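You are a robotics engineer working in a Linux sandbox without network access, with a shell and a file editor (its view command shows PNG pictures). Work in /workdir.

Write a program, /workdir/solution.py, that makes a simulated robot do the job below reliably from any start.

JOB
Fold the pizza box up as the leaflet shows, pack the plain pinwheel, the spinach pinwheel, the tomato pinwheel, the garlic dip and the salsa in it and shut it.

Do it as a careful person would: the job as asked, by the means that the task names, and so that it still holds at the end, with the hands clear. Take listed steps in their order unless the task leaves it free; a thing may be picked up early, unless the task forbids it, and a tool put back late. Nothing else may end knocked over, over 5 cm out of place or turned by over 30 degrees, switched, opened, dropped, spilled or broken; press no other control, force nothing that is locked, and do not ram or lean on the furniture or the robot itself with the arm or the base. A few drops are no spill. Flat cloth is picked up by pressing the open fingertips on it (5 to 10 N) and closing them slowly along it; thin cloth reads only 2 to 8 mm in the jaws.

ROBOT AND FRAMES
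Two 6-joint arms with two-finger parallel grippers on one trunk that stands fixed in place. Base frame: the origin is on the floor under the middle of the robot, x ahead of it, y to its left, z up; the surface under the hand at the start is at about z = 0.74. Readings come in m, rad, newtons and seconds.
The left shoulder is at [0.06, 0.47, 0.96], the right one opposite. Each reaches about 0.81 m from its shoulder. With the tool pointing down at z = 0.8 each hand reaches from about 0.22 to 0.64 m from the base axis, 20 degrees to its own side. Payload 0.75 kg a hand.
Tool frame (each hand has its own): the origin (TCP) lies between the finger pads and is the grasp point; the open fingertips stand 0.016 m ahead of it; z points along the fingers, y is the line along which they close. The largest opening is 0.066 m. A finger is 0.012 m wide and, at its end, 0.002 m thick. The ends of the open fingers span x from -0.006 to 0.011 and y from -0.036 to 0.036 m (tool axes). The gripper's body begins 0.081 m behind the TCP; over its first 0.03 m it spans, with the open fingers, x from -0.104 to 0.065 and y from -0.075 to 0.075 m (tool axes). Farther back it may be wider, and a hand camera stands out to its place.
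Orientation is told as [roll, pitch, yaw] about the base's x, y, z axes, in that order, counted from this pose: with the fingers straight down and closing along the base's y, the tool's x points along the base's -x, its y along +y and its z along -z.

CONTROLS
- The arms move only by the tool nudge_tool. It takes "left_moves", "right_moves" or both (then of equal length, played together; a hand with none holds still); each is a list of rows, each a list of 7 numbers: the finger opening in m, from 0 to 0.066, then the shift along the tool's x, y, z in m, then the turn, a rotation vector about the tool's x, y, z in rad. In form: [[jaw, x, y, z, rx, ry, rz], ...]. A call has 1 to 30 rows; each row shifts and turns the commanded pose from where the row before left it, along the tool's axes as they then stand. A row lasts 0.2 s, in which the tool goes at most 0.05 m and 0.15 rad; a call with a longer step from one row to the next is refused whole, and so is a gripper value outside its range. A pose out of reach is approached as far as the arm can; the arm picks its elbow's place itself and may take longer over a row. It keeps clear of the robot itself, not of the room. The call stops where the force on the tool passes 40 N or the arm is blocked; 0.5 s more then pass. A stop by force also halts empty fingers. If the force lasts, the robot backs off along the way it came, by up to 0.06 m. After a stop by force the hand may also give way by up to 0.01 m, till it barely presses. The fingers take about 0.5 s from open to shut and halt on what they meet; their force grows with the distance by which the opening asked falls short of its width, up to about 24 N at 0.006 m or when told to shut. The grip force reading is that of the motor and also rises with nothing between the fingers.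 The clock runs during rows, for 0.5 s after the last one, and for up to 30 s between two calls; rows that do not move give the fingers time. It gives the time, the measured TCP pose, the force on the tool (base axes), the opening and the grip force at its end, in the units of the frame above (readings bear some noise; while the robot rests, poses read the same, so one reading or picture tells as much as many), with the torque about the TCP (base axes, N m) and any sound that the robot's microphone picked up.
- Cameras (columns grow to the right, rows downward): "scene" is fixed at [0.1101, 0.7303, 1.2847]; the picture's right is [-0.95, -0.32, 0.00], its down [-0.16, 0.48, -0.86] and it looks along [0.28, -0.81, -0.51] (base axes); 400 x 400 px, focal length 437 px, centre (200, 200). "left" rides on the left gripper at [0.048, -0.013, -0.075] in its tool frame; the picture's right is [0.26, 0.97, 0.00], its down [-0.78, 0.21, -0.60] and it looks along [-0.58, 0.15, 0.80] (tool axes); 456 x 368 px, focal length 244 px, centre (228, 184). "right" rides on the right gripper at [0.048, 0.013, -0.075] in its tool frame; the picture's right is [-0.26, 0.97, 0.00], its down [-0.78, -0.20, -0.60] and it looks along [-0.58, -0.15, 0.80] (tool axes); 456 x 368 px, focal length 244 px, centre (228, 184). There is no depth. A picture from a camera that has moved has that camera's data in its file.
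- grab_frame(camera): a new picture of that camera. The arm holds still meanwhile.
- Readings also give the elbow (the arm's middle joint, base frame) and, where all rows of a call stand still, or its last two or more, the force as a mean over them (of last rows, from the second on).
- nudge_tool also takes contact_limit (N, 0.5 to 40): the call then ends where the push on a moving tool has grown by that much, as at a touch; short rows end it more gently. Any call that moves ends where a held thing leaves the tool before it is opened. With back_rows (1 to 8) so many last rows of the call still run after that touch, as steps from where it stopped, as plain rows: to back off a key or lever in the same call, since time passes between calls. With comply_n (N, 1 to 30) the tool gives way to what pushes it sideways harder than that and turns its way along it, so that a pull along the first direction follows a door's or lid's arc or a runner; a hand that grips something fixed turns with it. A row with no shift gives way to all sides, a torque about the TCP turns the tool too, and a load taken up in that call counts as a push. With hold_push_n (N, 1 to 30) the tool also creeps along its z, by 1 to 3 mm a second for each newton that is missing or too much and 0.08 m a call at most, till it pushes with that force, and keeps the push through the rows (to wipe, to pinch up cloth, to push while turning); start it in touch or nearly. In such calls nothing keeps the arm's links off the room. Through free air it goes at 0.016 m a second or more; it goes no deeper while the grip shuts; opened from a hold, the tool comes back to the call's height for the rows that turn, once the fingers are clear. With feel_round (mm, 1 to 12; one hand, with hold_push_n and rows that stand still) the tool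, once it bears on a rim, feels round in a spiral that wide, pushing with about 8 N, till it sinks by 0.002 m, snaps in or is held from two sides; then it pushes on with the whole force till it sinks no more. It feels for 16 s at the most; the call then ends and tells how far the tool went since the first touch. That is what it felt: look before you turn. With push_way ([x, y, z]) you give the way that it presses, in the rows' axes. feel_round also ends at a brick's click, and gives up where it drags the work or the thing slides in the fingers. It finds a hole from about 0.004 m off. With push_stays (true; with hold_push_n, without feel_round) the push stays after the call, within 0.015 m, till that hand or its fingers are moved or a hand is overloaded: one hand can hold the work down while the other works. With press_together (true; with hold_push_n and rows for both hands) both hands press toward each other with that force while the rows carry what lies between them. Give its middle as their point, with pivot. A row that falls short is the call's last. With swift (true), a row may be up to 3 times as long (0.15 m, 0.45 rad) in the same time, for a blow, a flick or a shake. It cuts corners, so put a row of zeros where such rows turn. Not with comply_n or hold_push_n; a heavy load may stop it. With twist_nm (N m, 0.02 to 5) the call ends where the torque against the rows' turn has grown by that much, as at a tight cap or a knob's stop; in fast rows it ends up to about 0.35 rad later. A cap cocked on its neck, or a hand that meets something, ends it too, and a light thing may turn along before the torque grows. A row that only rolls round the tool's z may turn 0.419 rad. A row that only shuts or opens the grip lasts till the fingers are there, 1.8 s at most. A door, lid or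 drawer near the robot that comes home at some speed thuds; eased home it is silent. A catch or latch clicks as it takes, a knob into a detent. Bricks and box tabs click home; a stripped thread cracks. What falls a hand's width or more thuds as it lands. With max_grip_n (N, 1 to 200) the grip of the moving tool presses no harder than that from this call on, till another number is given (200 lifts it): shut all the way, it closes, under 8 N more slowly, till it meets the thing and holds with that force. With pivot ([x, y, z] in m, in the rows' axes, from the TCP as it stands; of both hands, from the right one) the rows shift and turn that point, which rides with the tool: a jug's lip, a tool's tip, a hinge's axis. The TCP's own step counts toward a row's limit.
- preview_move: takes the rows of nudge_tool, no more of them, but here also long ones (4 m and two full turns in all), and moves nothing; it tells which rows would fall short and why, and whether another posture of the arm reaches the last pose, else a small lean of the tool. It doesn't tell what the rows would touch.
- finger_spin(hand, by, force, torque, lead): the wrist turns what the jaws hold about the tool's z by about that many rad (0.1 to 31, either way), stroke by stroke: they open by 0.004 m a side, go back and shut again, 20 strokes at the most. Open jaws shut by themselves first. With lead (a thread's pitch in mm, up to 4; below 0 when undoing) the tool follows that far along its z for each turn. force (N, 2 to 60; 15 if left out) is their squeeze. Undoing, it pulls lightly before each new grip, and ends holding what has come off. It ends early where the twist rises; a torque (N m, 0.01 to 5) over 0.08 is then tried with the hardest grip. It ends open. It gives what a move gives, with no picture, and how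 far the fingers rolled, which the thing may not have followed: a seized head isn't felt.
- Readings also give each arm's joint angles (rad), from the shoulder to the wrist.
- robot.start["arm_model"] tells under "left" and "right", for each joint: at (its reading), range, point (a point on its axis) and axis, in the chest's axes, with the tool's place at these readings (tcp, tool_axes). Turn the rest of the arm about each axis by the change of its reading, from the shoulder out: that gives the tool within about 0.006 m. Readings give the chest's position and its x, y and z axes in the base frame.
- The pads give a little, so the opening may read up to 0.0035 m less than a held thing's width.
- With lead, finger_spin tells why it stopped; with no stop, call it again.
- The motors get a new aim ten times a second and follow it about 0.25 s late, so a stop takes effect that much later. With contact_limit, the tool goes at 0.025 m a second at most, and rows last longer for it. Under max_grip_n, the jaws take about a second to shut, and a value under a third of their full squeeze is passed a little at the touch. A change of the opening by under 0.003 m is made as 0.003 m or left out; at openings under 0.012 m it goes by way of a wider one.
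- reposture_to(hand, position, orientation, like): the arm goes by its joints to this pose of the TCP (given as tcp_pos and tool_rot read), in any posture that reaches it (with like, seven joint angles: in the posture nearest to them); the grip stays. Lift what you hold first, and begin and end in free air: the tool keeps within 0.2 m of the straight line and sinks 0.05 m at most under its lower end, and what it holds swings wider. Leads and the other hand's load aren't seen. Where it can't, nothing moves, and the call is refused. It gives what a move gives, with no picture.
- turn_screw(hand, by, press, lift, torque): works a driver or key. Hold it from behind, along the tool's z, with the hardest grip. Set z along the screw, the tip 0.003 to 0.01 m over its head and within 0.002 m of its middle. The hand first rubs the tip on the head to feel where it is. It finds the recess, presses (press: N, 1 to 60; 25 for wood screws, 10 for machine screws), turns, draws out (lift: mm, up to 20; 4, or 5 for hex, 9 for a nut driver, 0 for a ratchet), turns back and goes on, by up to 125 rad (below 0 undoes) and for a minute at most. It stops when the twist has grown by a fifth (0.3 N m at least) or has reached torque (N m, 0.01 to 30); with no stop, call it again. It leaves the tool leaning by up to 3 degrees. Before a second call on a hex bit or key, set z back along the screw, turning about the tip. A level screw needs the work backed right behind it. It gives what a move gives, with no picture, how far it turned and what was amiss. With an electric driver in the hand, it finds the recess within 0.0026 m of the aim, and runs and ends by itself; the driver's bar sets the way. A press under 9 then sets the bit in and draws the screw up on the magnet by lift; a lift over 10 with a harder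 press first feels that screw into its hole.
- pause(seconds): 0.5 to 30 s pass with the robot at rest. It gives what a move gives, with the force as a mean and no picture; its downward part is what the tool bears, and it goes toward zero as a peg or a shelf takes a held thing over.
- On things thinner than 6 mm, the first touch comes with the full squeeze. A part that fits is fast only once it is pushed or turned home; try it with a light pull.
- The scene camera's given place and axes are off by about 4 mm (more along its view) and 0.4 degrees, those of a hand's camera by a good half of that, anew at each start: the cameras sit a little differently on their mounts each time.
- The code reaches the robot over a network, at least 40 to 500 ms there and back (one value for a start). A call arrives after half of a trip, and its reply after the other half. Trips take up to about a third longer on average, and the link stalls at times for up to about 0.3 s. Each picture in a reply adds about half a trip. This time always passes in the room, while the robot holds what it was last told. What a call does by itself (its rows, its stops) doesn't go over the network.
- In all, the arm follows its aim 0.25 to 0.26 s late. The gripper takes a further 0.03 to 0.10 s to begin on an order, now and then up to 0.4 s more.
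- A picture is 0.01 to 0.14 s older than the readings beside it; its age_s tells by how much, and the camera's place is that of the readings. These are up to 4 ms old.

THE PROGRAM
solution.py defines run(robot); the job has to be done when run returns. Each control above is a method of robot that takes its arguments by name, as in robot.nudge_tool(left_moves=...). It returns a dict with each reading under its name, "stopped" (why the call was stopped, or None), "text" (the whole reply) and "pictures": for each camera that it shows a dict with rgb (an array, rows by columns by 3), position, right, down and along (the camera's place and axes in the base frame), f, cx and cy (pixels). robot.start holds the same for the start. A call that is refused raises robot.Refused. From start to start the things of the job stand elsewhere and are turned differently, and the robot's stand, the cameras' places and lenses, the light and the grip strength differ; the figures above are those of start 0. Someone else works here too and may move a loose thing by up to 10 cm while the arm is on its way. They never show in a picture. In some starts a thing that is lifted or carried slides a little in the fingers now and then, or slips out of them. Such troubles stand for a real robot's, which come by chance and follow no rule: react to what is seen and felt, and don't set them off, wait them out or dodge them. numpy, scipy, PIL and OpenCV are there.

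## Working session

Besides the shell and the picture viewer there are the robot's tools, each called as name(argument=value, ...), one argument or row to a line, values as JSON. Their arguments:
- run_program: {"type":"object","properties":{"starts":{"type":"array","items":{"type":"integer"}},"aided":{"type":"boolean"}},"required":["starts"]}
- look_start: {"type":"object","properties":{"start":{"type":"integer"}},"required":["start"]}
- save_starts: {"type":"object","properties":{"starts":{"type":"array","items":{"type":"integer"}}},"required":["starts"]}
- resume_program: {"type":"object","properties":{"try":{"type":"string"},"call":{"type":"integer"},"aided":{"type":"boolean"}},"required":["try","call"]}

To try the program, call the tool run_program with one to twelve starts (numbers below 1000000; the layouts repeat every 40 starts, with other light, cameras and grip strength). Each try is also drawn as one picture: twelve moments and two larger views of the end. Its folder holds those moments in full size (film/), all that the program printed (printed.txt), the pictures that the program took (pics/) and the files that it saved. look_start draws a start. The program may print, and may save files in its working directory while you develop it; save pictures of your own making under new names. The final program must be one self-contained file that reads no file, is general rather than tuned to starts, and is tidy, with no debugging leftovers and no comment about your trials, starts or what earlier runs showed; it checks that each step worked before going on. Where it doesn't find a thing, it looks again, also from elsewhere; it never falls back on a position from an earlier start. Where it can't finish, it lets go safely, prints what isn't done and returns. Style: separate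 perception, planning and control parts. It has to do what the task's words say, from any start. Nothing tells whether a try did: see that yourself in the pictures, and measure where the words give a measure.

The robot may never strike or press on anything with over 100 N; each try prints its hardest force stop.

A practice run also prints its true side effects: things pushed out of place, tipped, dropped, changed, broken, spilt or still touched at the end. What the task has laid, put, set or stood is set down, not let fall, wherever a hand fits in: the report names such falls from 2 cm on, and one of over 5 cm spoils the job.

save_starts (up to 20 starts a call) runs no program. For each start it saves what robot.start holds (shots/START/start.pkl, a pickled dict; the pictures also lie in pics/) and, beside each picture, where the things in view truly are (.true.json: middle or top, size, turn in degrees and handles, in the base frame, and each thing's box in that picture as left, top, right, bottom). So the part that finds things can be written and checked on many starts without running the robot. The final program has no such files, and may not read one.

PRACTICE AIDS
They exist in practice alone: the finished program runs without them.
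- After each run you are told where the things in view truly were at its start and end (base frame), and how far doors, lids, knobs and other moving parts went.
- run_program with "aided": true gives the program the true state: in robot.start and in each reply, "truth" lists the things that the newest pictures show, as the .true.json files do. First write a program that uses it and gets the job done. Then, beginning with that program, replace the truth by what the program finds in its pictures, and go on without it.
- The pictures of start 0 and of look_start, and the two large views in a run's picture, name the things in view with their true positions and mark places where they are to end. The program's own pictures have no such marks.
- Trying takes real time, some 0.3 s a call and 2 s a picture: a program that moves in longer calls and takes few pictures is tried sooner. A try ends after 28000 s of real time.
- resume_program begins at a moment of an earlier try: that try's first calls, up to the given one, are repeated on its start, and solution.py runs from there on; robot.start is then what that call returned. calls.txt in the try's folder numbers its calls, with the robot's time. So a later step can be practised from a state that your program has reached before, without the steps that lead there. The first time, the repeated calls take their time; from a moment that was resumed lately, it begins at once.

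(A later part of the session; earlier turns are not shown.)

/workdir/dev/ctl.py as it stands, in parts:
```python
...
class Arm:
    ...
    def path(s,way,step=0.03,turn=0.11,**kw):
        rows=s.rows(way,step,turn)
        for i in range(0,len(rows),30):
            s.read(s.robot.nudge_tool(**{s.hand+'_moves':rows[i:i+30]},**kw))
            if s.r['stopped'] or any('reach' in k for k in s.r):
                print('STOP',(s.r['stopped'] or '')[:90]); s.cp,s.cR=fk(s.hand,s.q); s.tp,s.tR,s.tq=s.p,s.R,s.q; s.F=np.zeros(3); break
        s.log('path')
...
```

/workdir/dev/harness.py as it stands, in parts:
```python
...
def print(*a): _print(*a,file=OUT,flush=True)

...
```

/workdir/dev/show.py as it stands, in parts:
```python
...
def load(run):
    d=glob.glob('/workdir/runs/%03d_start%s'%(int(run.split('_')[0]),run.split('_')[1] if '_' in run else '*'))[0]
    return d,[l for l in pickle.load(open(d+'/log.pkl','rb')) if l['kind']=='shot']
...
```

View /workdir/tmp/m.png

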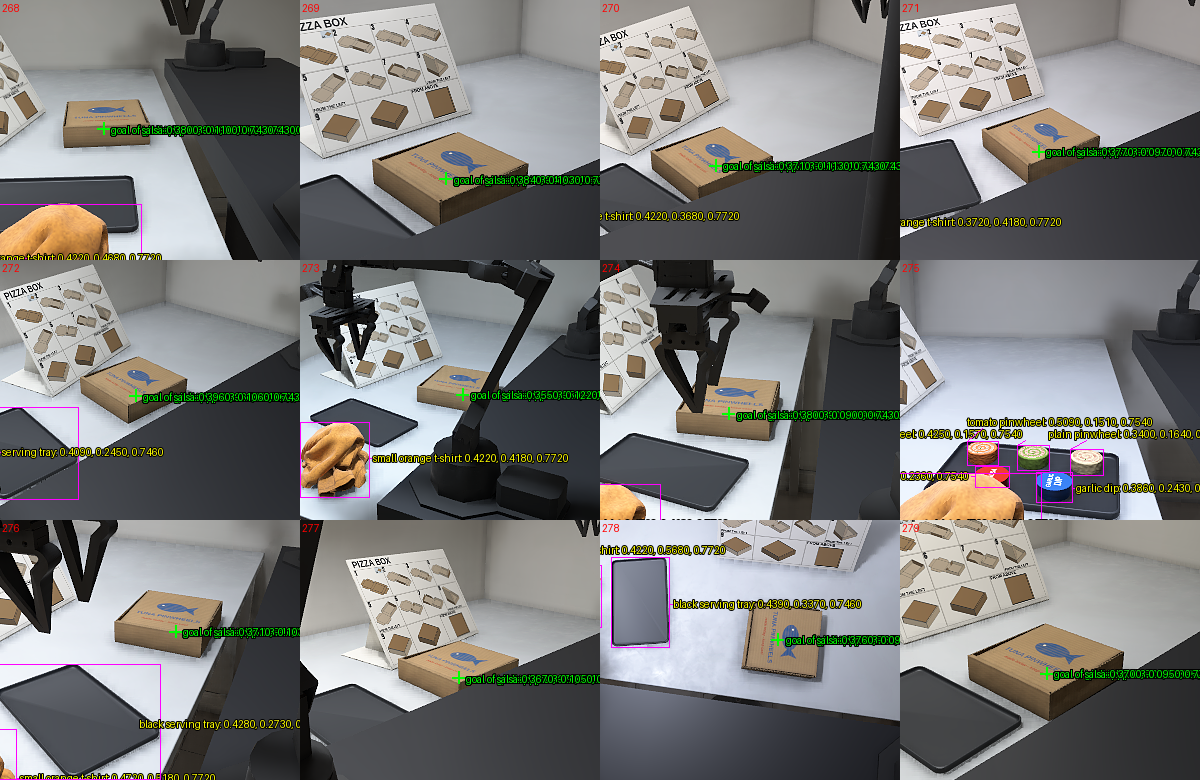

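View /workdir/runs/081_start275/film.png

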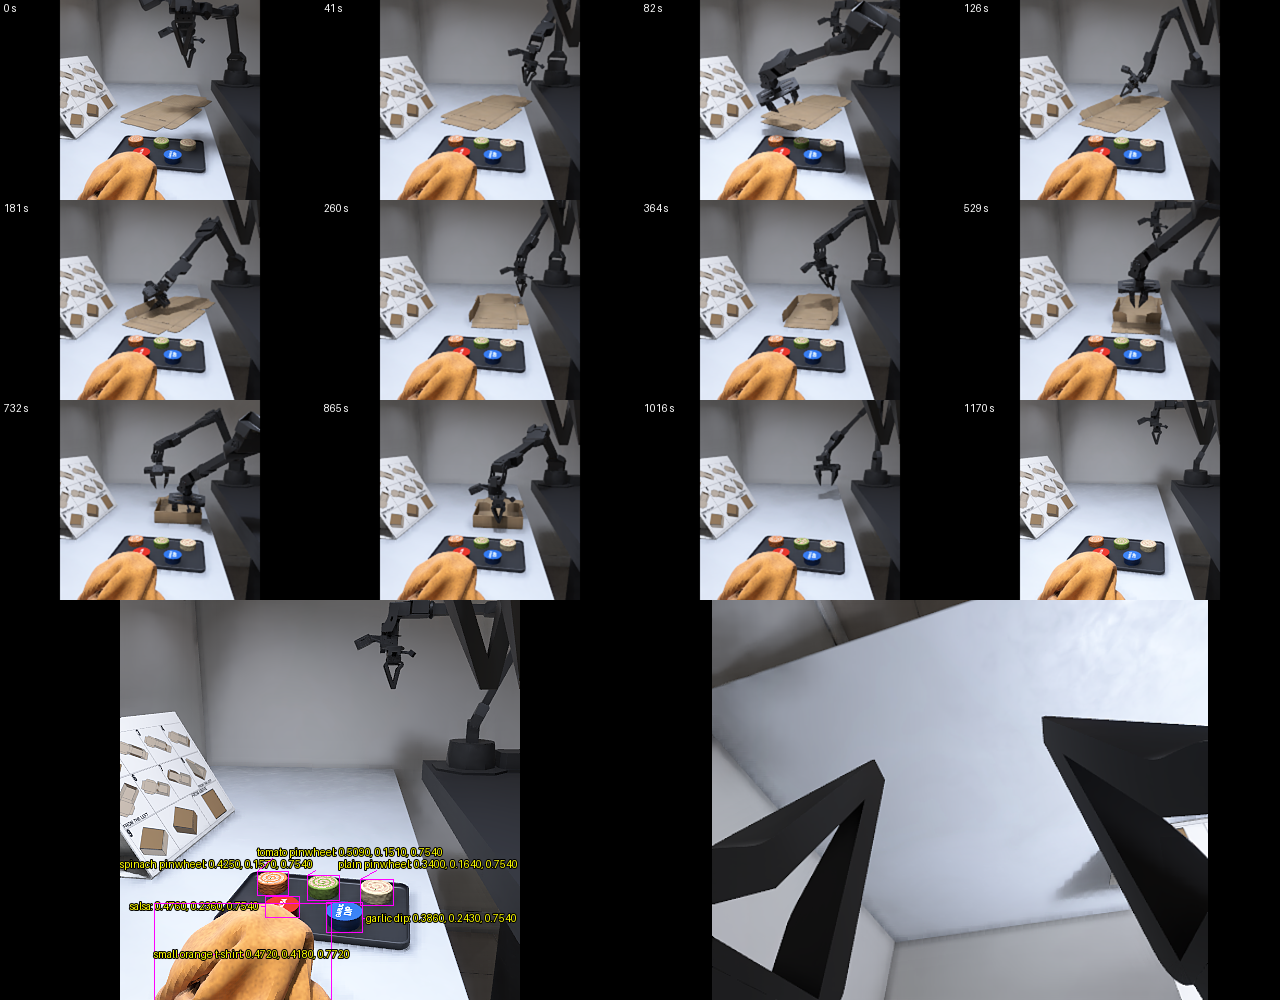

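```bash
cd /workdir; sed -n '355,386p' runs/081_start275/calls.txt | awk '{printf "%s %s %s | ",$1,$2,substr($4,1,5)}'; echo; python3 - <<'E'
import glob,json,os
fs=sorted(glob.glob('/workdir/runs/081_start275/pics/*_right.png')+glob.glob('/workdir/runs/081_start275/pics/*_left.png'))
print(json.load(open(fs[-1][:-3]+'json')).keys())
n=[l.split() for l in open('/workdir/runs/081_start275/calls.txt') if l[0].isdigit()]
g=[(l[0],l[1]) for l in n if l[3].startswith('grab')]
fs=[f for f in fs if not os.path.basename(f).startswith('000')]
print(len(g),len(fs))
sel=[(f,c) for f,c in zip(fs,g) if 850<float(c[1])<970]
print([(os.path.basename(f)[:-4],c) for f,c in sel])
open('/workdir/tmp/sel.txt','w').write(' '.join(f for f,c in sel[:16]))
E
python3 dev/mont.py tmp/m.png 4 0.7 $(cat tmp/sel.txt); sed -n '/def press(/,/def push_lid_shut/p;/def tip_back/,/^    def [a-z]*(/p' src/f_job.py | head -90
```

```text
355 820.5 grab_ | 356 825.5 nudge | 357 825.5 grab_ | 358 833.6 nudge | 359 836.4 nudge | 360 843.1 nudge | 361 845.5 nudge | 362 845.6 grab_ | 363 848.0 nudge | 364 849.0 nudge | 365 851.6 nudge | 366 854.0 nudge | 367 858.2 nudge | 368 858.3 grab_ | 369 862.9 nudge | 370 863.0 grab_ | 371 865.5 nudge | 372 866.7 nudge | 373 872.0 nudge | 374 882.5 pause | 375 886.5 nudge | 376 889.5 nudge | 377 893.6 nudge | 378 893.7 grab_ | 379 896.1 nudge | 380 896.2 grab_ | 381 899.2 nudge | 382 900.8 pause | 383 903.4 nudge | 384 910.3 nudge | 385 911.3 nudge | 386 911.4 grab_ | 
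dict_keys(['position', 'right', 'down', 'along', 'f', 'cx', 'cy', 'age_s'])
152 152
[('418_right', ('368', '858.3')), ('420_right', ('370', '863.0')), ('429_right', ('378', '893.7')), ('431_right', ('380', '896.2')), ('438_right', ('386', '911.4')), ('440_right', ('388', '916.5')), ('441_right', ('389', '916.9')), ('444_right', ('392', '926.4')), ('445_right', ('393', '926.8')), ('447_right', ('395', '933.4')), ('449_right', ('397', '937.2')), ('451_right', ('399', '940.1')), ('454_right', ('402', '944.8')), ('462_right', ('410', '956.5')), ('463_right', ('411', '956.9')), ('466_right', ('413', '962.1')), ('468_right', ('415', '964.5')), ('470_right', ('417', '967.4'))]
    def tip_back(self):
        """The front wall is held lightly and pressed on afterwards, since the strain works its tabs loose."""
        with self.doing(tipping_back(), 9, {"back wall": 10, "lid": 8}) as (arm, plan):
            self.pinch(arm, plan["near"], 20)
            self.lead(arm, plan["work"])
            arm.wait(10)
            self.lead(arm, plan["back"])
        with suppress(Trouble):
            self.press(pressing_wall_top(), 1)

    def tip_forward(self):
        with self.doing(tipping_forward(), 8, {"front wall": 8, "wall top": 2, "inner wall": 2}) as (arm, plan):
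            self.pinch(arm, plan["near"])
            self.lead(arm, plan["work"])
            arm.wait(10)
            half = len(plan["back"]) // 2
            self.lead(arm, plan["back"][:half])
            self.end_hold()
            self.lead(arm, plan["back"][half:])

    def roll(self):
    def press(self, action, seconds, creases=()):
        """Presses on the box, and tells how many millimetres above their aim the fingertips have stayed."""
        with self.doing(action, 2, creases) as (arm, plan):
            self.lead(arm, plan["near"])
            arm.wait(seconds)
            return (arm.pose - plan.contact)[2, 3] / MM

    def push_lid(self):
        with self.doing(pushing_lid(), 5, {"back wall": 7, "lid": 6}) as (arm, plan):
            self.lead(arm, plan["near"] + plan["work"])
            arm.wait(10)
            self.lead(arm, plan["back"])

    def push_lid_shut(self):
```

View /workdir/tmp/m.png

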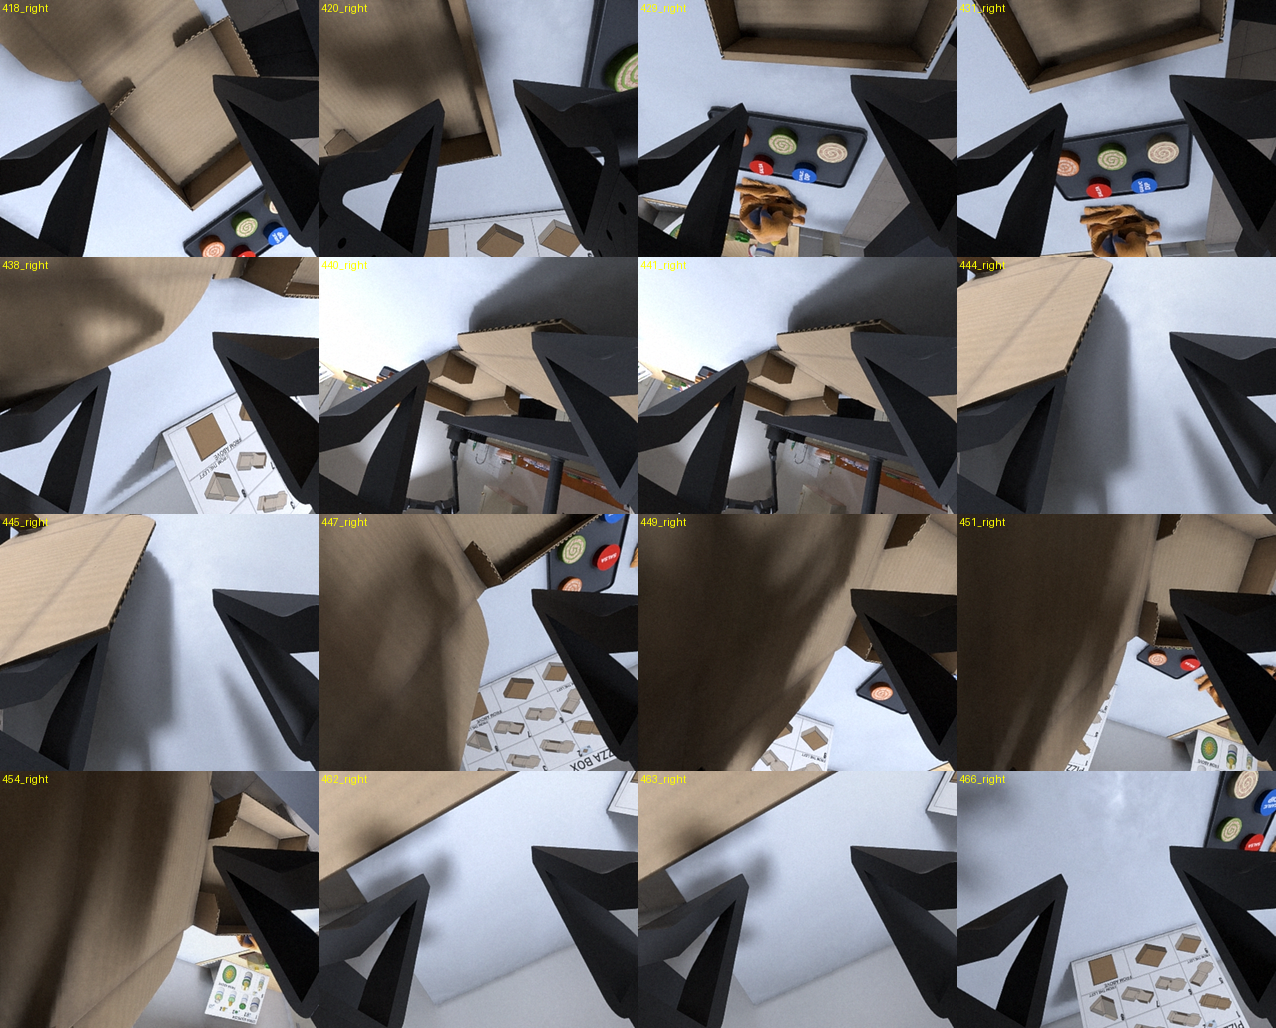

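```bash
cd /workdir; cat dev/replay.py; sed -n '/^class Tracker/,$p' src/b_see.py
```

```text
# replay.py RUN_start [upto]: feeds the survey pictures of an unaided run to the tracker in src/
import sys,glob,json,numpy as np
from PIL import Image
exec(''.join(open(f).read() for f in sorted(glob.glob('/workdir/src/*.py'))))
def shot(f):
    j=json.load(open(f[:-4]+'.json')); j['rgb']=np.array(Image.open(f).convert('RGB')); return j
def place_of(j):
    T=pose(np.array([j['right'],j['down'],j['along']]).T,j['position']); T[:3,:3]=Rotation.from_matrix(T[:3,:3]).as_matrix(); return T
def tracker_for(d):
    import pickle
    st0=pickle.load(open(sorted(glob.glob('/workdir/shots/*/start.pkl'))[0],'rb')); tr=Tracker(st0)
    for h in SIGN:
        j=shot(f'{d}/pics/000_{h}.png'); tr.lens[h]=j['f'],np.array([j['cx'],j['cy']])-.5,j['rgb'].shape[:2]
    return tr
if __name__=='__main__':
    r,s=sys.argv[1].split('_'); d=f'/workdir/runs/{int(r):03d}_start{s}'; tr=tracker_for(d); keep={}
    for k,f in enumerate(sorted(glob.glob(d+'/pics/*[tf]t.png')+glob.glob(d+'/pics/*right.png'))[2:int(sys.argv[2]) if len(sys.argv)>2 else 60]):
        h=f.split('_')[-1][:-4]; j=shot(f); q=arm_joints(h,place_of(j)@inverse(tr.mount[h]))
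        si=tr.sight(h,q,np.zeros(6),66,j['rgb']); v=tr.correct(si,0.2 if k==0 else 0)
        print(f.split('/')[-1][:5],v[:4],'m%.0f s%.1f z%.0f'%(tr.last.matched,tr.last.stray,tr.last.surprise),np.round(tr.state[:2]*1e3),end=' | ' if k%2==0 else '\n')
        cam=tr.camera(h,q); o=outline_of(tr.box,cam); im=j['rgb'].copy(); im[si.picture.misfit(o.drawn)&grown(o.drawn,14)]=(255,0,255)
        im[si.picture.open^grown(si.picture.open,-1)]=(0,255,0); keep[f.split('/')[-1][:3]]=im
    import pickle; pickle.dump(keep,open('/workdir/tmp/keep.pkl','wb'))
class Tracker:
    """Keeps one estimate of the box's place, its creases and the errors of arms and cameras,
    and corrects it by fitting the box's outline to each picture (an iterated Kalman filter)."""

    def __init__(self, start):
        self.state, self.covariance = np.zeros(len(FIRST_SPREAD)), np.diag(FIRST_SPREAD ** 2)
        self.state[PART["place"]] = 0.37, -0.14, 0
        self.mount, self.lens, self.white, self.free_views, self.rival = {}, {}, {}, {}, {}
        self.lookalikes, self.locked = [], {}
        for hand in SIGN:
            shot = start["pictures"][hand]
            place = pose(np.array([shot["right"], shot["down"], shot["along"]]).T, shot["position"])
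            place[:3, :3] = Rotation.from_matrix(place[:3, :3]).as_matrix()
            self.mount[hand] = inverse(read_pose(start, hand)) @ place
            self.lens[hand] = shot["f"], np.array([shot["cx"], shot["cy"]]) - 0.5, shot["rgb"].shape[:2]

    # ---- what the estimate says

    @property
    def box(self):
        return self._box(self.state)

    @staticmethod
    def _box(state):
        return Box(on_table(*state[PART["place"]]), zip(CREASES, np.degrees(state[PART["creases"]])))

    @staticmethod
    def _joint_errors(state, hand, q, heading):
        load = gravity_torques(hand, q)
        side = np.clip(load / 0.03 + heading, -1, 1)
        return (state[PART[hand, "joints"]] + state[PART[hand, "flex"]] * load + state[PART[hand, "play"]] * side,
                load, side)

    def hand_pose(self, hand, q):
        errors = self._joint_errors(self.state, hand, q, 0)[0]
        return self._base(self.state, hand) @ arm_chain(hand, q + errors)[0]

    def joints_for(self, hand, T, like=None):
        """The joint readings at which the hand truly has this pose; None if it is too far."""
        offsets = self.state[PART[hand, "joints"]]
        true = arm_joints(hand, inverse(self._base(self.state, hand)) @ T, None if like is None else like + offsets)
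        if true is None:
            return None
        return true - self._joint_errors(self.state, hand, true - offsets, 0)[0]

    @staticmethod
    def _base(state, hand):
        shoulder = pose(position=SHOULDER[hand])
        return shoulder @ small_pose(state[PART[hand, "base"]]) @ inverse(shoulder)

    def _view(self, state, hand, q, heading=0):
        """The hand's pose, its camera, and how each unknown of the arm moves that camera."""
        errors, load, side = self._joint_errors(state, hand, q, heading)
        T, axes, points = arm_chain(hand, q + errors)
        T = self._base(state, hand) @ T @ small_pose(state[PART["wobble"]])
        place = T @ self.mount[hand] @ small_pose(state[PART[hand, "mount"]])
        moves = np.zeros((len(state), 6))
        joints = np.c_[np.cross(points, axes), axes]
        for part, twists in (("joints", joints), ("flex", joints * load[:, None]), ("play", joints * side[:, None]),
                             ("base", six_twists(pose(position=SHOULDER[hand]))), ("mount", six_twists(place))):
            moves[PART[hand, part]] = twists
        moves[PART["wobble"]] = six_twists(T)
        return T, Camera(place, self.lens[hand]), moves

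    def arm(self, hand, q):
        """The hand's pose and the joints' places, quickly and to a few millimetres."""
        T, _, points = arm_chain(hand, q + self.state[PART[hand, "joints"]])
        base = self.state[PART[hand, "base"]][:3]
        T[:3, 3] += base
        return T, points + base

    def camera(self, hand, q, heading=0):
        return self._view(self.state, hand, q, heading)[1]

    def hidden(self, hand, width, loaded=False):
        """The part of a hand camera's picture that its own fingers cover, and what they carry."""
        camera = Camera(self.mount[hand] @ small_pose(self.state[PART[hand, "mount"]]), self.lens[hand])
        mask = np.zeros(camera.shape, np.uint8)
        load = [(HELD + 32 * np.r_[ROUND, np.roll(ROUND, 1, 1), np.roll(ROUND, 2, 1)]) * MM] if loaded else []
        for hull in finger_hulls(width) + load:
            cv2.fillConvexPoly(mask, cv2.convexHull(np.rint(camera.pixels(hull)).astype(np.int32)), 1)
        return grown(mask, 5 + int(2500 * np.sqrt(np.diag(self.covariance)[PART[hand, "mount"]][:3].max())))

    @staticmethod
    def bends(creases):
        """How each unknown changes some creases, in degrees."""
        return np.degrees(np.eye(len(FIRST_SPREAD))[PART["creases"]][[CREASES.index(name) for name in creases]])

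    def misses(self, hand, T, panel):
        """How each unknown makes a hand in this pose miss its place on a panel, in millimetres."""
        q = self.joints_for(hand, T)
        if q is None:
            return np.zeros((0, len(self.state)))
        moves, carried = self._view(self.state, hand, q)[2], self._box_moves(self.box)
        moves[PART[hand, "mount"]] = moves[PART["wobble"]] = 0
        carried[PART["creases"]] *= CARRIES[list(PANELS).index(panel), :, None]
        moves -= carried
        return (moves[:, :3] + np.cross(moves[:, 3:], T[:3, 3])).T / MM

    def doubt(self, measures, hand=None, view=None):
        """The standard deviation of some measures, as a root mean square. With `hand` and `view`,
        what will be left of it after a picture taken with those joint angles."""
        covariance = self._with_fresh_wobble()
        if view is not None:
            box, (_, camera, moves) = self.box, self._view(self.state, hand, view)
            outline = outline_of(box, camera)
            slopes, weights = self._slopes(box, camera, moves, outline)
            weights *= 0.5 * (sample(self._free_view(hand), outline.pixels) > 0.5)
            covariance = np.linalg.inv(np.linalg.inv(covariance) + slopes.T @ (slopes * weights[:, None]))
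        return np.sqrt(np.trace(measures @ covariance @ measures.T) / max(len(measures), 1))

    def contrast(self, hand, view):
        """How many pixels of a picture taken with those joint angles would tell the estimate from its rival."""
        camera = self.camera(hand, view)
        one, other = (outline_of(box, camera).drawn for box in (self.box, self.box.bent(self.rival)))
        return self._free_view(hand)[grown(one ^ other, -2)].sum()

    def _free_view(self, hand):
        if hand not in self.free_views:
            self.free_views[hand] = (~self.hidden(hand, OPEN)).astype(np.float32)
        return self.free_views[hand]

    def _with_fresh_wobble(self):
        """The covariance for a new picture, whose own small error of pose has nothing to do with the last one's."""
        wobble, covariance = PART["wobble"], self.covariance.copy()
        self.state[wobble], covariance[wobble], covariance[:, wobble] = 0, 0, 0
        covariance[wobble, wobble] = np.diag(FIRST_SPREAD[wobble] ** 2)
        return covariance

    # ---- what the robot's own doing says

    def expect(self, box=None, slip=0.0, creases=(), or_else=()):
        """Takes over a foreseen box, which may be off by `slip` millimetres and by some degrees in `creases`.
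        If the action has failed, some creases will rather have about the angles `or_else`."""
        box, self.rival = box or self.box, {**self.rival, **dict(or_else)}
        self.state[PART["place"]] = *box.floor[:2, 3], np.arctan2(box.floor[1, 0], box.floor[0, 0])
        self.state[PART["creases"]] = np.radians([box.angles[name] for name in CREASES])
        self.covariance += self._slack(slip, 1.8, creases)

    def lock(self, angles):
        """Takes some creases as fixed for good."""
        self.locked, self.rival, chosen = angles, {}, np.radians(self.bends(angles))
        others = np.eye(len(self.state)) - chosen.T @ chosen
        self.state = others @ self.state + chosen.T @ np.radians(list(angles.values()))
        self.covariance = others @ self.covariance @ others + chosen.T @ chosen * np.radians(0.6) ** 2

    def _slack(self, slip, bent, creases=()):
        """A covariance for the box's place, for some creases, and for all other creases that are bent."""
        angles, spread = self.box.angles, np.zeros(len(self.state))
        spread[PART["place"]] = slip * MM, slip * MM, slip * MM / 0.2
        spread[PART["creases"]] = np.radians([dict(creases).get(name, bent * (abs(angles[name]) > 8)) * (name not in self.locked)
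                                              for name in CREASES])
        return np.diag(spread ** 2)

    # ---- what a picture says

    def sight(self, hand, q, heading, width, rgb, loaded=False):
        if hand not in self.white:
            self.white[hand] = white_balance(rgb)
        camera = self.camera(hand, q, heading)
        table = np.array([(0.1, -0.9, TABLE), (0.9, -0.9, TABLE), (0.9, 0.7, TABLE), (0.1, 0.7, TABLE)])
        plain = (camera.draw([table]) > 0) & ~grown(camera.draw(self.lookalikes), 6)
        return Sight(hand, q, heading, width, Picture(rgb, self.white[hand], self.hidden(hand, width, loaded), plain))

    @staticmethod
    def _box_moves(box):
        """How each unknown of the box moves what hangs on it."""
        moves, hinges = np.zeros((len(FIRST_SPREAD), 6)), np.array(list(box.frames().values())[1:])
        moves[PART["place"]] = np.r_[X, 0, 0, 0], np.r_[Y, 0, 0, 0], twist(Z, box.floor[:3, 3])
        moves[PART["creases"]] = np.c_[np.cross(hinges[:, :3, 1], hinges[:, :3, 3]), -hinges[:, :3, 1]]
        return moves

    def _slopes(self, box, camera, moves, outline):
        """How each unknown moves each point of the outline across it, in pixels, and the points' weights."""
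        gradients = camera.gradients(outline.points, outline.normals)
        slopes = np.c_[gradients, np.cross(outline.points, gradients)] @ (self._box_moves(box) - moves).T
        slopes[:, PART["creases"]] *= CARRIES[outline.panels]
        noise = 0.5 ** 2 + (np.linalg.norm(gradients, axis=1) * 0.5 * MM) ** 2
        return slopes, np.minimum(outline.lengths / 25, 1) / noise

    def _finger_terms(self, sight, T, camera, moves, reach):
        points, ways, inward = finger_edges(sight.width)
        pixels = camera.pixels(apply(T, points))
        normals = (camera.pixels(apply(T, points + ways)) - pixels)[:, ::-1] * [1, -1]
        normals /= np.linalg.norm(normals, axis=1, keepdims=True)
        normals *= -np.sign(((camera.pixels(apply(T, points + inward)) - pixels) * normals).sum(1, keepdims=True))
        gradients = camera.gradients(apply(T, points), normals)
        slopes, mount = np.zeros((len(points), len(moves))), PART[sight.hand, "mount"]
        slopes[:, mount] = -np.c_[gradients, np.cross(apply(T, points), gradients)] @ moves[mount].T
        return slopes, np.full(len(points), 0.3), sight.picture.finger_edges(pixels, normals, min(reach, 14))

    def _fit(self, sight, seed, mean, prior, reaches):
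        state, picture = seed.copy(), sight.picture
        for reach in reaches:
            T, camera, moves = self._view(state, sight.hand, sight.q, sight.heading)
            box = self._box(state)
            outline = outline_of(box, camera)
            rim = picture.card_edges(outline.pixels, outline.normals, reach)
            terms = [(*self._slopes(box, camera, moves, outline), rim)]
            if sight.width > 60:
                terms.append(self._finger_terms(sight, T, camera, moves, reach))
            slopes, weights, gaps = map(np.concatenate, zip(*terms))
            weights = np.where(np.isnan(gaps), 0, weights / (1 + (np.nan_to_num(gaps) / (0.4 * reach)) ** 2) ** 2)
            weights /= max(1, reach / 4) ** 2
            information = prior + slopes.T @ (slopes * weights[:, None])
            state += np.linalg.solve(information, slopes.T @ (weights * np.nan_to_num(gaps)) - prior @ (state - mean))
        clear = sample(grown(picture.open, -4).astype(np.float32), outline.pixels) > 0.5
        matched = outline.lengths[np.abs(np.nan_to_num(rim, nan=9)) < 2].sum()
        misfit = picture.misfit(outline.drawn) & (camera.draw(self._coloured(box, camera)) == 0)
        stray = (misfit & grown(outline.drawn, 14)).sum() / max(outline.lengths[clear].sum(), 50)
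        surprise = (state - mean) @ prior @ (state - mean)
        return Fit(state, information, misfit.sum() - 2 * matched + 15 * surprise, matched, stray, surprise)

    def _coloured(self, box, camera):
        """Where the box need not look like card: behind the platform, in its slots, in the print on its lid,
        and where things may be packed in it."""
        lid = box.frame("lid")
        return (faces(np.eye(4), *PLATFORM + 10 * X) + faces(box.floor, (-76, 86, -2), (76, 102, 2))
                + (faces(lid, (15, -80, 0), (180, 80, 0)) if apply(inverse(lid), camera.place[:3, 3])[2] < 0 else [])
                + (faces(box.floor, (-85, -85, 0), (85, 85, 22)) if self.locked else []))

    def _places(self, sight, within):
        """Likely places of the whole box, up to `within` metres from where it was."""
        frames = self.box.placed(np.eye(4)).frames()
        card = np.concatenate([apply(frames[name], (RIMS[name][0][::4] + 0.3 * PANELS[name].outline.mean(0)) / 1.3)
                               for name in PANELS])
        filled = np.concatenate([apply(frames[name], k * RIMS[name][0] + (1 - k) * PANELS[name].outline.mean(0))
                                 for name in PANELS for k in (0.2, 0.4, 0.6, 0.8, 1)])
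        ground = np.mgrid[-0.2:0.2:0.012, -0.44:0.26:0.012, 0:1].reshape(3, -1).T
        gap = np.linalg.norm(ground[:, None, :2] - filled[:, :2], axis=2).min(1)
        x, y, yaw = self.state[PART["place"]]
        offsets = np.arange(-within, within + 1e-6, 0.012)
        evidence = sight.picture.card.astype(np.float32) - sight.picture.pale
        places = likely_places([(self.camera(sight.hand, sight.q), evidence)], card, ground[(gap > 0.014) & (gap < 0.03)],
                               x + offsets, y + offsets, yaw + np.radians(np.arange(-48, 49, 4)))
        return [place for _, place in places]

    def _best_fit(self, sight, mean, covariance, places):
        prior, coarse = np.linalg.inv(covariance), (40, 26, 16, 10, 7, 5, 4, 3)

        def better(best, seed, reaches):
            return min(best, self._fit(sight, seed, mean, prior, reaches), key=lambda fit: fit.cost)

        best = self._fit(sight, mean, mean, prior, coarse)
        for place in places:
            best = better(best, np.r_[place, mean[3:]], coarse)
        for index in range(PART["creases"].start, PART["creases"].stop):
            spread = np.sqrt(covariance[index, index])
            for sigmas in (-2, -1, 1, 2) if spread > np.radians(4) else ():
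                seed = best.state.copy()
                seed[index] = mean[index] + sigmas * spread
                best = better(best, seed, coarse[3:])
        return better(best, best.state, coarse[5:])

    def correct(self, sight, search=0.0):
        """Fits the estimate to a picture, and tells whether the box is seen to be as fitted.
        With `search`, the box may lie that many metres from where it was."""
        covariance = self._with_fresh_wobble()
        covariance[PART["place"], PART["place"]] += np.diag([search, search, 0.5 * bool(search)]) ** 2
        places = self._places(sight, search) if search else []
        means = [(self.state, covariance)]
        if self.rival:
            chosen = np.radians(self.bends(self.rival))
            change = np.radians(list(self.rival.values())) - chosen @ self.state
            means.append((self.state + chosen.T @ change,
                          covariance + chosen.T * np.clip(0.35 * np.abs(change), 0.2, 0.35) ** 2 @ chosen))
        for slack in (0, self._slack(8, 7)):
            best, *others = sorted((self._best_fit(sight, mean, spread + slack, places) for mean, spread in means),
                                   key=lambda fit: fit.cost)
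            self.last = best
            if best.stray < 1.5 and best.surprise < 45:
                break
        else:
            return DIFFERS
        if best.matched < 120:
            return UNCLEAR
        undecided = [self._box(other.state).angles for other in others
                     if other.cost < best.cost + 250 and np.abs(other.state - best.state).max() > 0.15]
        self.state, self.covariance = best.state, np.linalg.inv(best.information)
        self.rival = {name: angles[name] for angles in undecided for name in self.rival}
        return FITS
```

```bash
cd /workdir && sed -n 1,273p src/c_plan.py
```

```text
# ======================================================================================
# PLANNING
# ======================================================================================

FREE = np.zeros((2, 3))
Step = namedtuple("Step", "pose jaw push box", defaults=(None, FREE, None))


def pushing(force, at=0.0):
    """A force that the hand exerts, `at` millimetres from its middle along its closing line."""
    return np.array([force, np.multiply(force, at)])


def down(newtons, at=0.0):
    return pushing(-Z * newtons, at)


Action = namedtuple("Action", "options holds", defaults=((),))
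AMPLE, ENOUGH, TOO_TIGHT = 14, 3, -3     # millimetres to spare, beyond the margins of things
MOST_EFFORT = 15000                      # postures to try in one search for a place


class Trouble(Exception):
    """A step that cannot be done or did not work."""


def at_crease(crease, out, along, up, rise, flip, skew=0.0, offset=0.0):
    """A hand pose in a crease's frame. The hand's back points `rise` degrees up from the flat
    panel, leans by `skew` along the crease, and its jaws close across the crease. The point
    (out, along, up) lies `offset` from the hand's middle toward the inner finger."""
    grasp = pose(np.array([[0, 0, -1], [-flip, 0, 0], [0, flip, 0.0]]))
    return crease @ shift(out, along, up) @ turn(Y, -rise) @ shift(z=-offset) @ turn(Z, skew) @ grasp


def on_panel(crease, angle, out, along, flip, skew=0.0, ahead=0.0):
    """The hand with its fingertips on either face of a panel that is folded by `angle`."""
    return at_crease(crease @ turn(Y, -angle), out, along, 0, ahead, flip, skew)


# ---- keeping clear -------------------------------------------------------------------

def block(frame, low, high, margin, rounded=False):
    """A solid between two corners (mm) of a frame, to be kept `margin` millimetres away from."""
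    low, high = np.array(low, float), np.array(high, float)
    return inverse(frame @ shift(*(low + high) / 2)), np.abs(high - low) / 2 * MM, margin * MM, rounded


def disc_block(foot, margin):
    return block(pose(position=foot), (-RADIUS, -RADIUS, 0), (RADIUS, RADIUS, HEIGHT), margin, True)


def tray_blocks(tray):
    """The tray, and the space over it where the goods may lie."""
    corner, inner = TRAY * [0.5, 0.5, 1], TRAY * [0.5, 0.5, 0] + [-15, -15, TRAY_FLOOR + HEIGHT]
    return [block(tray, high * [-1, -1, -3], high, 8) for high in (corner, inner)]


def rim_blocks(tray):
    corner = TRAY * [0.5, 0.5, 1]
    return [block(tray @ turn(Z, half), low, corner, 0) for half in (0, 180)
            for low in ((corner[0] - TRAY_RIM, -corner[1], 0), (-corner[0], corner[1] - TRAY_RIM, 0))]


def beam(a, b, radius, margin):
    frame = pose(Rotation.align_vectors([b - a], [Z])[0].as_matrix(), a)
    return block(frame, (-radius, -radius, -radius), (radius, radius, np.linalg.norm(b - a) / MM + radius), margin)


class Solids:
    def __init__(self, blocks):
        self.to_local, self.halves, self.margins, self.rounded = (np.array(part) for part in zip(*blocks))

    def gap(self, points, radii):
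        """How many millimetres a set of balls has to spare."""
        local = points @ self.to_local[:, :3, :3].transpose(0, 2, 1) + self.to_local[:, None, :3, 3]
        local[self.rounded] = np.linalg.norm(local[self.rounded, :, :2], axis=2)[..., None] * X + local[self.rounded] * Z
        beyond = np.abs(local) - self.halves[:, None]
        distance = np.linalg.norm(np.maximum(beyond, 0), axis=2) + np.minimum(beyond.max(2), 0)
        return (distance - radii - self.margins[:, None]).min() / MM


HAND_PARTS = [((-35, -75, -127), (35, 75, -97)), ((-104, -25, -150), (-35, 25, -100)), ((35, -30, -125), (62, 30, -90))]
FINGER_SECTIONS = np.array([(0, -1.3, 8.2, 0, 3), (15, -7, 11, 1.5, 9), (30, -12, 14, 3, 15), (50, -19, 17, 5, 22),
                            (75, -25, 17, 7, 28)])     # so far behind the tip: least and most x, least and most y


def hand_points(pitch):
    return np.concatenate([
        np.stack(np.meshgrid(*[np.linspace(a, b, int((b - a) / pitch) + 2) for a, b in zip(*part)]), -1).reshape(-1, 3)
        for part in HAND_PARTS]) * MM


def finger_points(backs):
    sections = np.array([np.interp(backs, FINGER_SECTIONS[:, 0], column) for column in FINGER_SECTIONS.T]).T
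    return np.array([(x, y, -back) for back, x0, x1, y0, y1 in sections for x in (x0, (x0 + x1) / 2, x1) for y in (y0, y1)])


def both_fingers(points, jaw):
    points = (points + [0, jaw / 2, 0]) * MM
    return np.r_[points, points * [1, -1, 1]]


HAND_POINTS, FINGER_POINTS = hand_points(26), finger_points(FINGER_SECTIONS[:, 0])
FINE_HAND_POINTS, FINE_FINGER_POINTS = hand_points(8), finger_points(np.arange(0, 76, 4))
ROBOT = Solids([block(np.eye(4), *PLATFORM, 22)]
               + [block(pose(position=shoulder), low, high, 22) for shoulder in SHOULDER.values()
                  for low, high in (((-100, -100, -130), (90, 100, -85)), ((-55, -55, -85), (55, 55, 30)))])


def arm_balls(T, joints, jaw):
    """Balls (middles, radii) that cover a hand, its wrist and its forearm; the fingers' come first."""
    hand = apply(T, np.r_[both_fingers(FINGER_POINTS, jaw), HAND_POINTS])
    links = np.r_[np.linspace(apply(T, (0, 0, -0.15)), joints[4], 3), np.linspace(joints[4], joints[2], 9)[1:]]
    return np.r_[hand, links], np.r_[np.zeros(len(hand)), np.full(len(links), 0.036)]


def box_blocks(box, margin):
    return [block(frame, PANELS[name].outline.min(0) / MM, PANELS[name].outline.max(0) / MM, margin)
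            for name, frame in box.frames().items()]


def table_block(margin):
    return block(np.eye(4), (-1000, -1500, 0), (1500, 1500, TABLE / MM), margin)


class Room:
    """What the arms must keep clear of, and ways and viewpoints that do so."""

    def __init__(self, tracker, arms):
        self.tracker, self.arms, self.random, self.effort = tracker, arms, np.random.default_rng(0), 0
        self.things = {"unseen": [block(np.eye(4), (500, -900, 740), (900, 900, 1010), 0),
                                  block(np.eye(4), (150, -900, 740), (900, 900, 870), 0)]}

    def _things(self, but=()):
        return [part for name, thing in self.things.items() if name not in but for part in thing]

    def _arm_blocks(self, hand, q, jaw, margin):
        T, joints = self.tracker.arm(hand, q)
        return [block(T, *part, margin) for part in HAND_PARTS] + [
            block(T, (-20, -jaw / 2 - 22, -97), (16, jaw / 2 + 22, 0), margin - 10),
            beam(apply(T, (0, 0, -0.15)), joints[4], 36, margin), beam(joints[4], joints[2], 36, margin),
            beam(joints[2], joints[1], 40, margin)]

    def solids(self, hand):
        """All that is in the way of a hand that travels."""
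        other = self.arms[OTHER[hand]]
        return Solids([table_block(12)] + self._things() + box_blocks(self.tracker.box, 26 if self.arms[hand].loaded else 14)
                      + self._arm_blocks(other.hand, other.q, other.jaw, 30))

    def gap(self, hand, q, jaw, solids):
        """The millimetres that a posture has to spare; the joints' ends and a straight wrist count as well."""
        T, _, joints = arm_chain(hand, q)
        reach = (0.602 - np.linalg.norm(joints[4] - joints[0])) / MM
        return min(ROBOT.gap(*arm_balls(T, joints, jaw)), solids.gap(*arm_balls(*self.tracker.arm(hand, q), jaw)),
                   (joint_margin(q) - 0.04) * 200, (q[4] - 0.22) * 200, reach)

    def spare(self, plan, holder=None, floor=-1000):
        """The millimetres that an arm has to spare while its fingers work on the box, beside
        a hand that holds the box down. Below `floor`, the exact figure does not matter."""
        blocks = self._things(("tray", "goods") if plan.close else ())
        if holder:
            blocks += self._arm_blocks(holder.hand, self.tracker.joints_for(holder.hand, holder.contact), holder.start.jaw, 25)
        solids, least, postures = Solids(blocks), np.inf, [None]
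        for step in plan.samples:
            self.effort += 1
            postures.append(self.tracker.joints_for(plan.hand, step.pose, postures[-1]))
            least = -1000 if postures[-1] is None else min(least, self.gap(plan.hand, postures[-1], step.jaw, solids))
            if least <= floor:
                return least
        for step, q in zip(plan.samples, postures[1:]):
            points, radii = (part[2 * len(FINGER_POINTS):] for part in arm_balls(*self.tracker.arm(plan.hand, q), 0))
            gap = Solids([table_block(2)] + (box_blocks(step.box, 2) if step.box else [])).gap(points, radii)
            least = min(least, gap) if gap < 0 else least
        if plan.close:
            points, solids = np.r_[both_fingers(FINE_FINGER_POINTS, plan.start.jaw), FINE_HAND_POINTS], Solids(plan.close)
            least = min(least, *(3 * solids.gap(apply(step.pose, points), 0) for step in plan["near"][1:]))
        return least

    def room_for(self, box):
        """The millimetres that the box has to spare at its place."""
        points = np.concatenate([apply(frame, RIMS[name][0][::3]) for name, frame in box.frames().items()])
        return min(Solids(self._things()).gap(points, 0) + 6, ROBOT.gap(points, 0) + 16)

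    def _room_on_way(self, plan, box):
        """The millimetres that the box has to spare while it is moved, if that is too little and less than it has now."""
        least = min((self.room_for(step.box) for step in plan.samples if step.box), default=AMPLE)
        return least if least < min(0, self.room_for(box)) - 2 else AMPLE

    def choose(self, action, box, floor=-1000):
        """The first way of doing an action that has ample room, or else the roomiest: (spare, option, hold)."""
        best, most = (floor, None, None), self._room_on_way(action.options[0](box), box)
        for hold in action.holds or [None]:
            holder = hold and hold(box)
            limit = min(most, self.spare(holder, floor=best[0])) if hold else most
            for option in action.options:
                if best[0] >= limit:
                    break
                spare = min(limit, self.spare(option(box), holder, best[0]))
                if spare > best[0]:
                    best = spare, option, hold
            if best[0] >= most:
                break
        return best

    def place_for(self, needs, liked, box, carry):
        """The place nearest to a liked one where the box has room for some actions, given as
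        (action, crease angles), and to which `carry` can bring it: (spare, place)."""
        def distance(offset):
            return np.linalg.norm(np.multiply(offset, (1, 0.7, 2.5)))

        best, self.effort = (TOO_TIGHT, None), 0
        for offset in sorted(itertools.product(range(-45, 46, 15), range(-80, 81, 20), range(-15, 16, 5)), key=distance):
            if self.effort > MOST_EFFORT or best[0] >= max(ENOUGH + 1 - distance(offset) / 40, AMPLE - distance(offset) / 4):
                break
            place = on_table(liked[0] + offset[0] * MM, liked[1] + offset[1] * MM, np.radians(liked[2] + offset[2]))
            spare = min(AMPLE, self.room_for(box.placed(place)) + AMPLE / 2)
            for need in list(needs) if spare > best[0] else ():
                spare = min(spare, self.choose(need[0], box.bent(need[1]).placed(place), best[0] + 1)[0])
                if spare <= best[0] + 1:
                    needs, spare = [need] + [other for other in needs if other is not need], best[0]
                    break
            if spare > best[0]:
                way = self.choose(carry(place), box, max(best[0] - AMPLE / 2, TOO_TIGHT))
                if way[1]:
                    best = max(best, (min(spare, way[0] + AMPLE / 2), place), key=lambda pair: pair[0])
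        return best

    def route(self, hand, goal, jaw):
        """Postures that lead through free air from where the arm is to the goal."""
        start, solids = self.arms[hand].aim_q, self.solids(hand)
        nodes = [start, goal] + [q for end in (start, goal) for q in self._ways_out(hand, end)]
        ends = [(q, min(0, self.gap(hand, q, jaw, solids)) - 1.5) for q in (start, goal)]

        def free(a, b):
            for k in sorted(steps(0, 1, 0.014 / max(travel(a, b), 1e-6)), key=lambda k: abs(k - 0.5)):
                q = a + k * (b - a)
                allowed = min(least * max(0, 1 - travel(q, end) / 0.12) for end, least in ends)
                if self.gap(hand, q, jaw, solids) < allowed - 0.5:
                    return False
            return True

        known = {}
        for _ in range(5):
            lengths = np.array([[travel(a, b) + 0.1 * np.abs(a - b).max() + 0.02 for b in nodes] for a in nodes])
            while True:
                for pair in (pair for pair, ok in known.items() if not ok):
                    lengths[pair] = lengths[pair[::-1]] = np.inf
                before = dijkstra(lengths, indices=1, return_predecessors=True)[1]
                if before[0] < 0:
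                    break
                path = [0]
                while path[-1] != 1:
                    path.append(before[path[-1]])
                for pair in zip(path, path[1:]):
                    if pair not in known:
                        known[pair] = free(nodes[pair[0]], nodes[pair[1]])
                    if not known[pair]:
                        break
                else:
                    return [nodes[k] for k in path[1:]]
            tries = (start + self.random.random(6) * (goal - start) + self.random.normal([0, -0.3, 0, 0, 0, 0], 0.35)
                     for _ in range(400))
            nodes += itertools.islice((q for q in tries if self.gap(hand, q, jaw, solids) > 8), 10)
        raise Trouble(f"the {hand} hand finds no free way")

    def _ways_out(self, hand, q):
        T = self.tracker.hand_pose(hand, q)
        poses = [T @ shift(z=-40), T @ shift(z=-90), shift(z=50) @ T, shift(z=130) @ T]
        postures = [self.tracker.joints_for(hand, place, q) for place in poses]
        return [q for q in postures + [q - [0, 0.25, 0, 0, 0, 0], q - [0, 0.6, -0.1, 0, 0, 0]] if q is not None]
```

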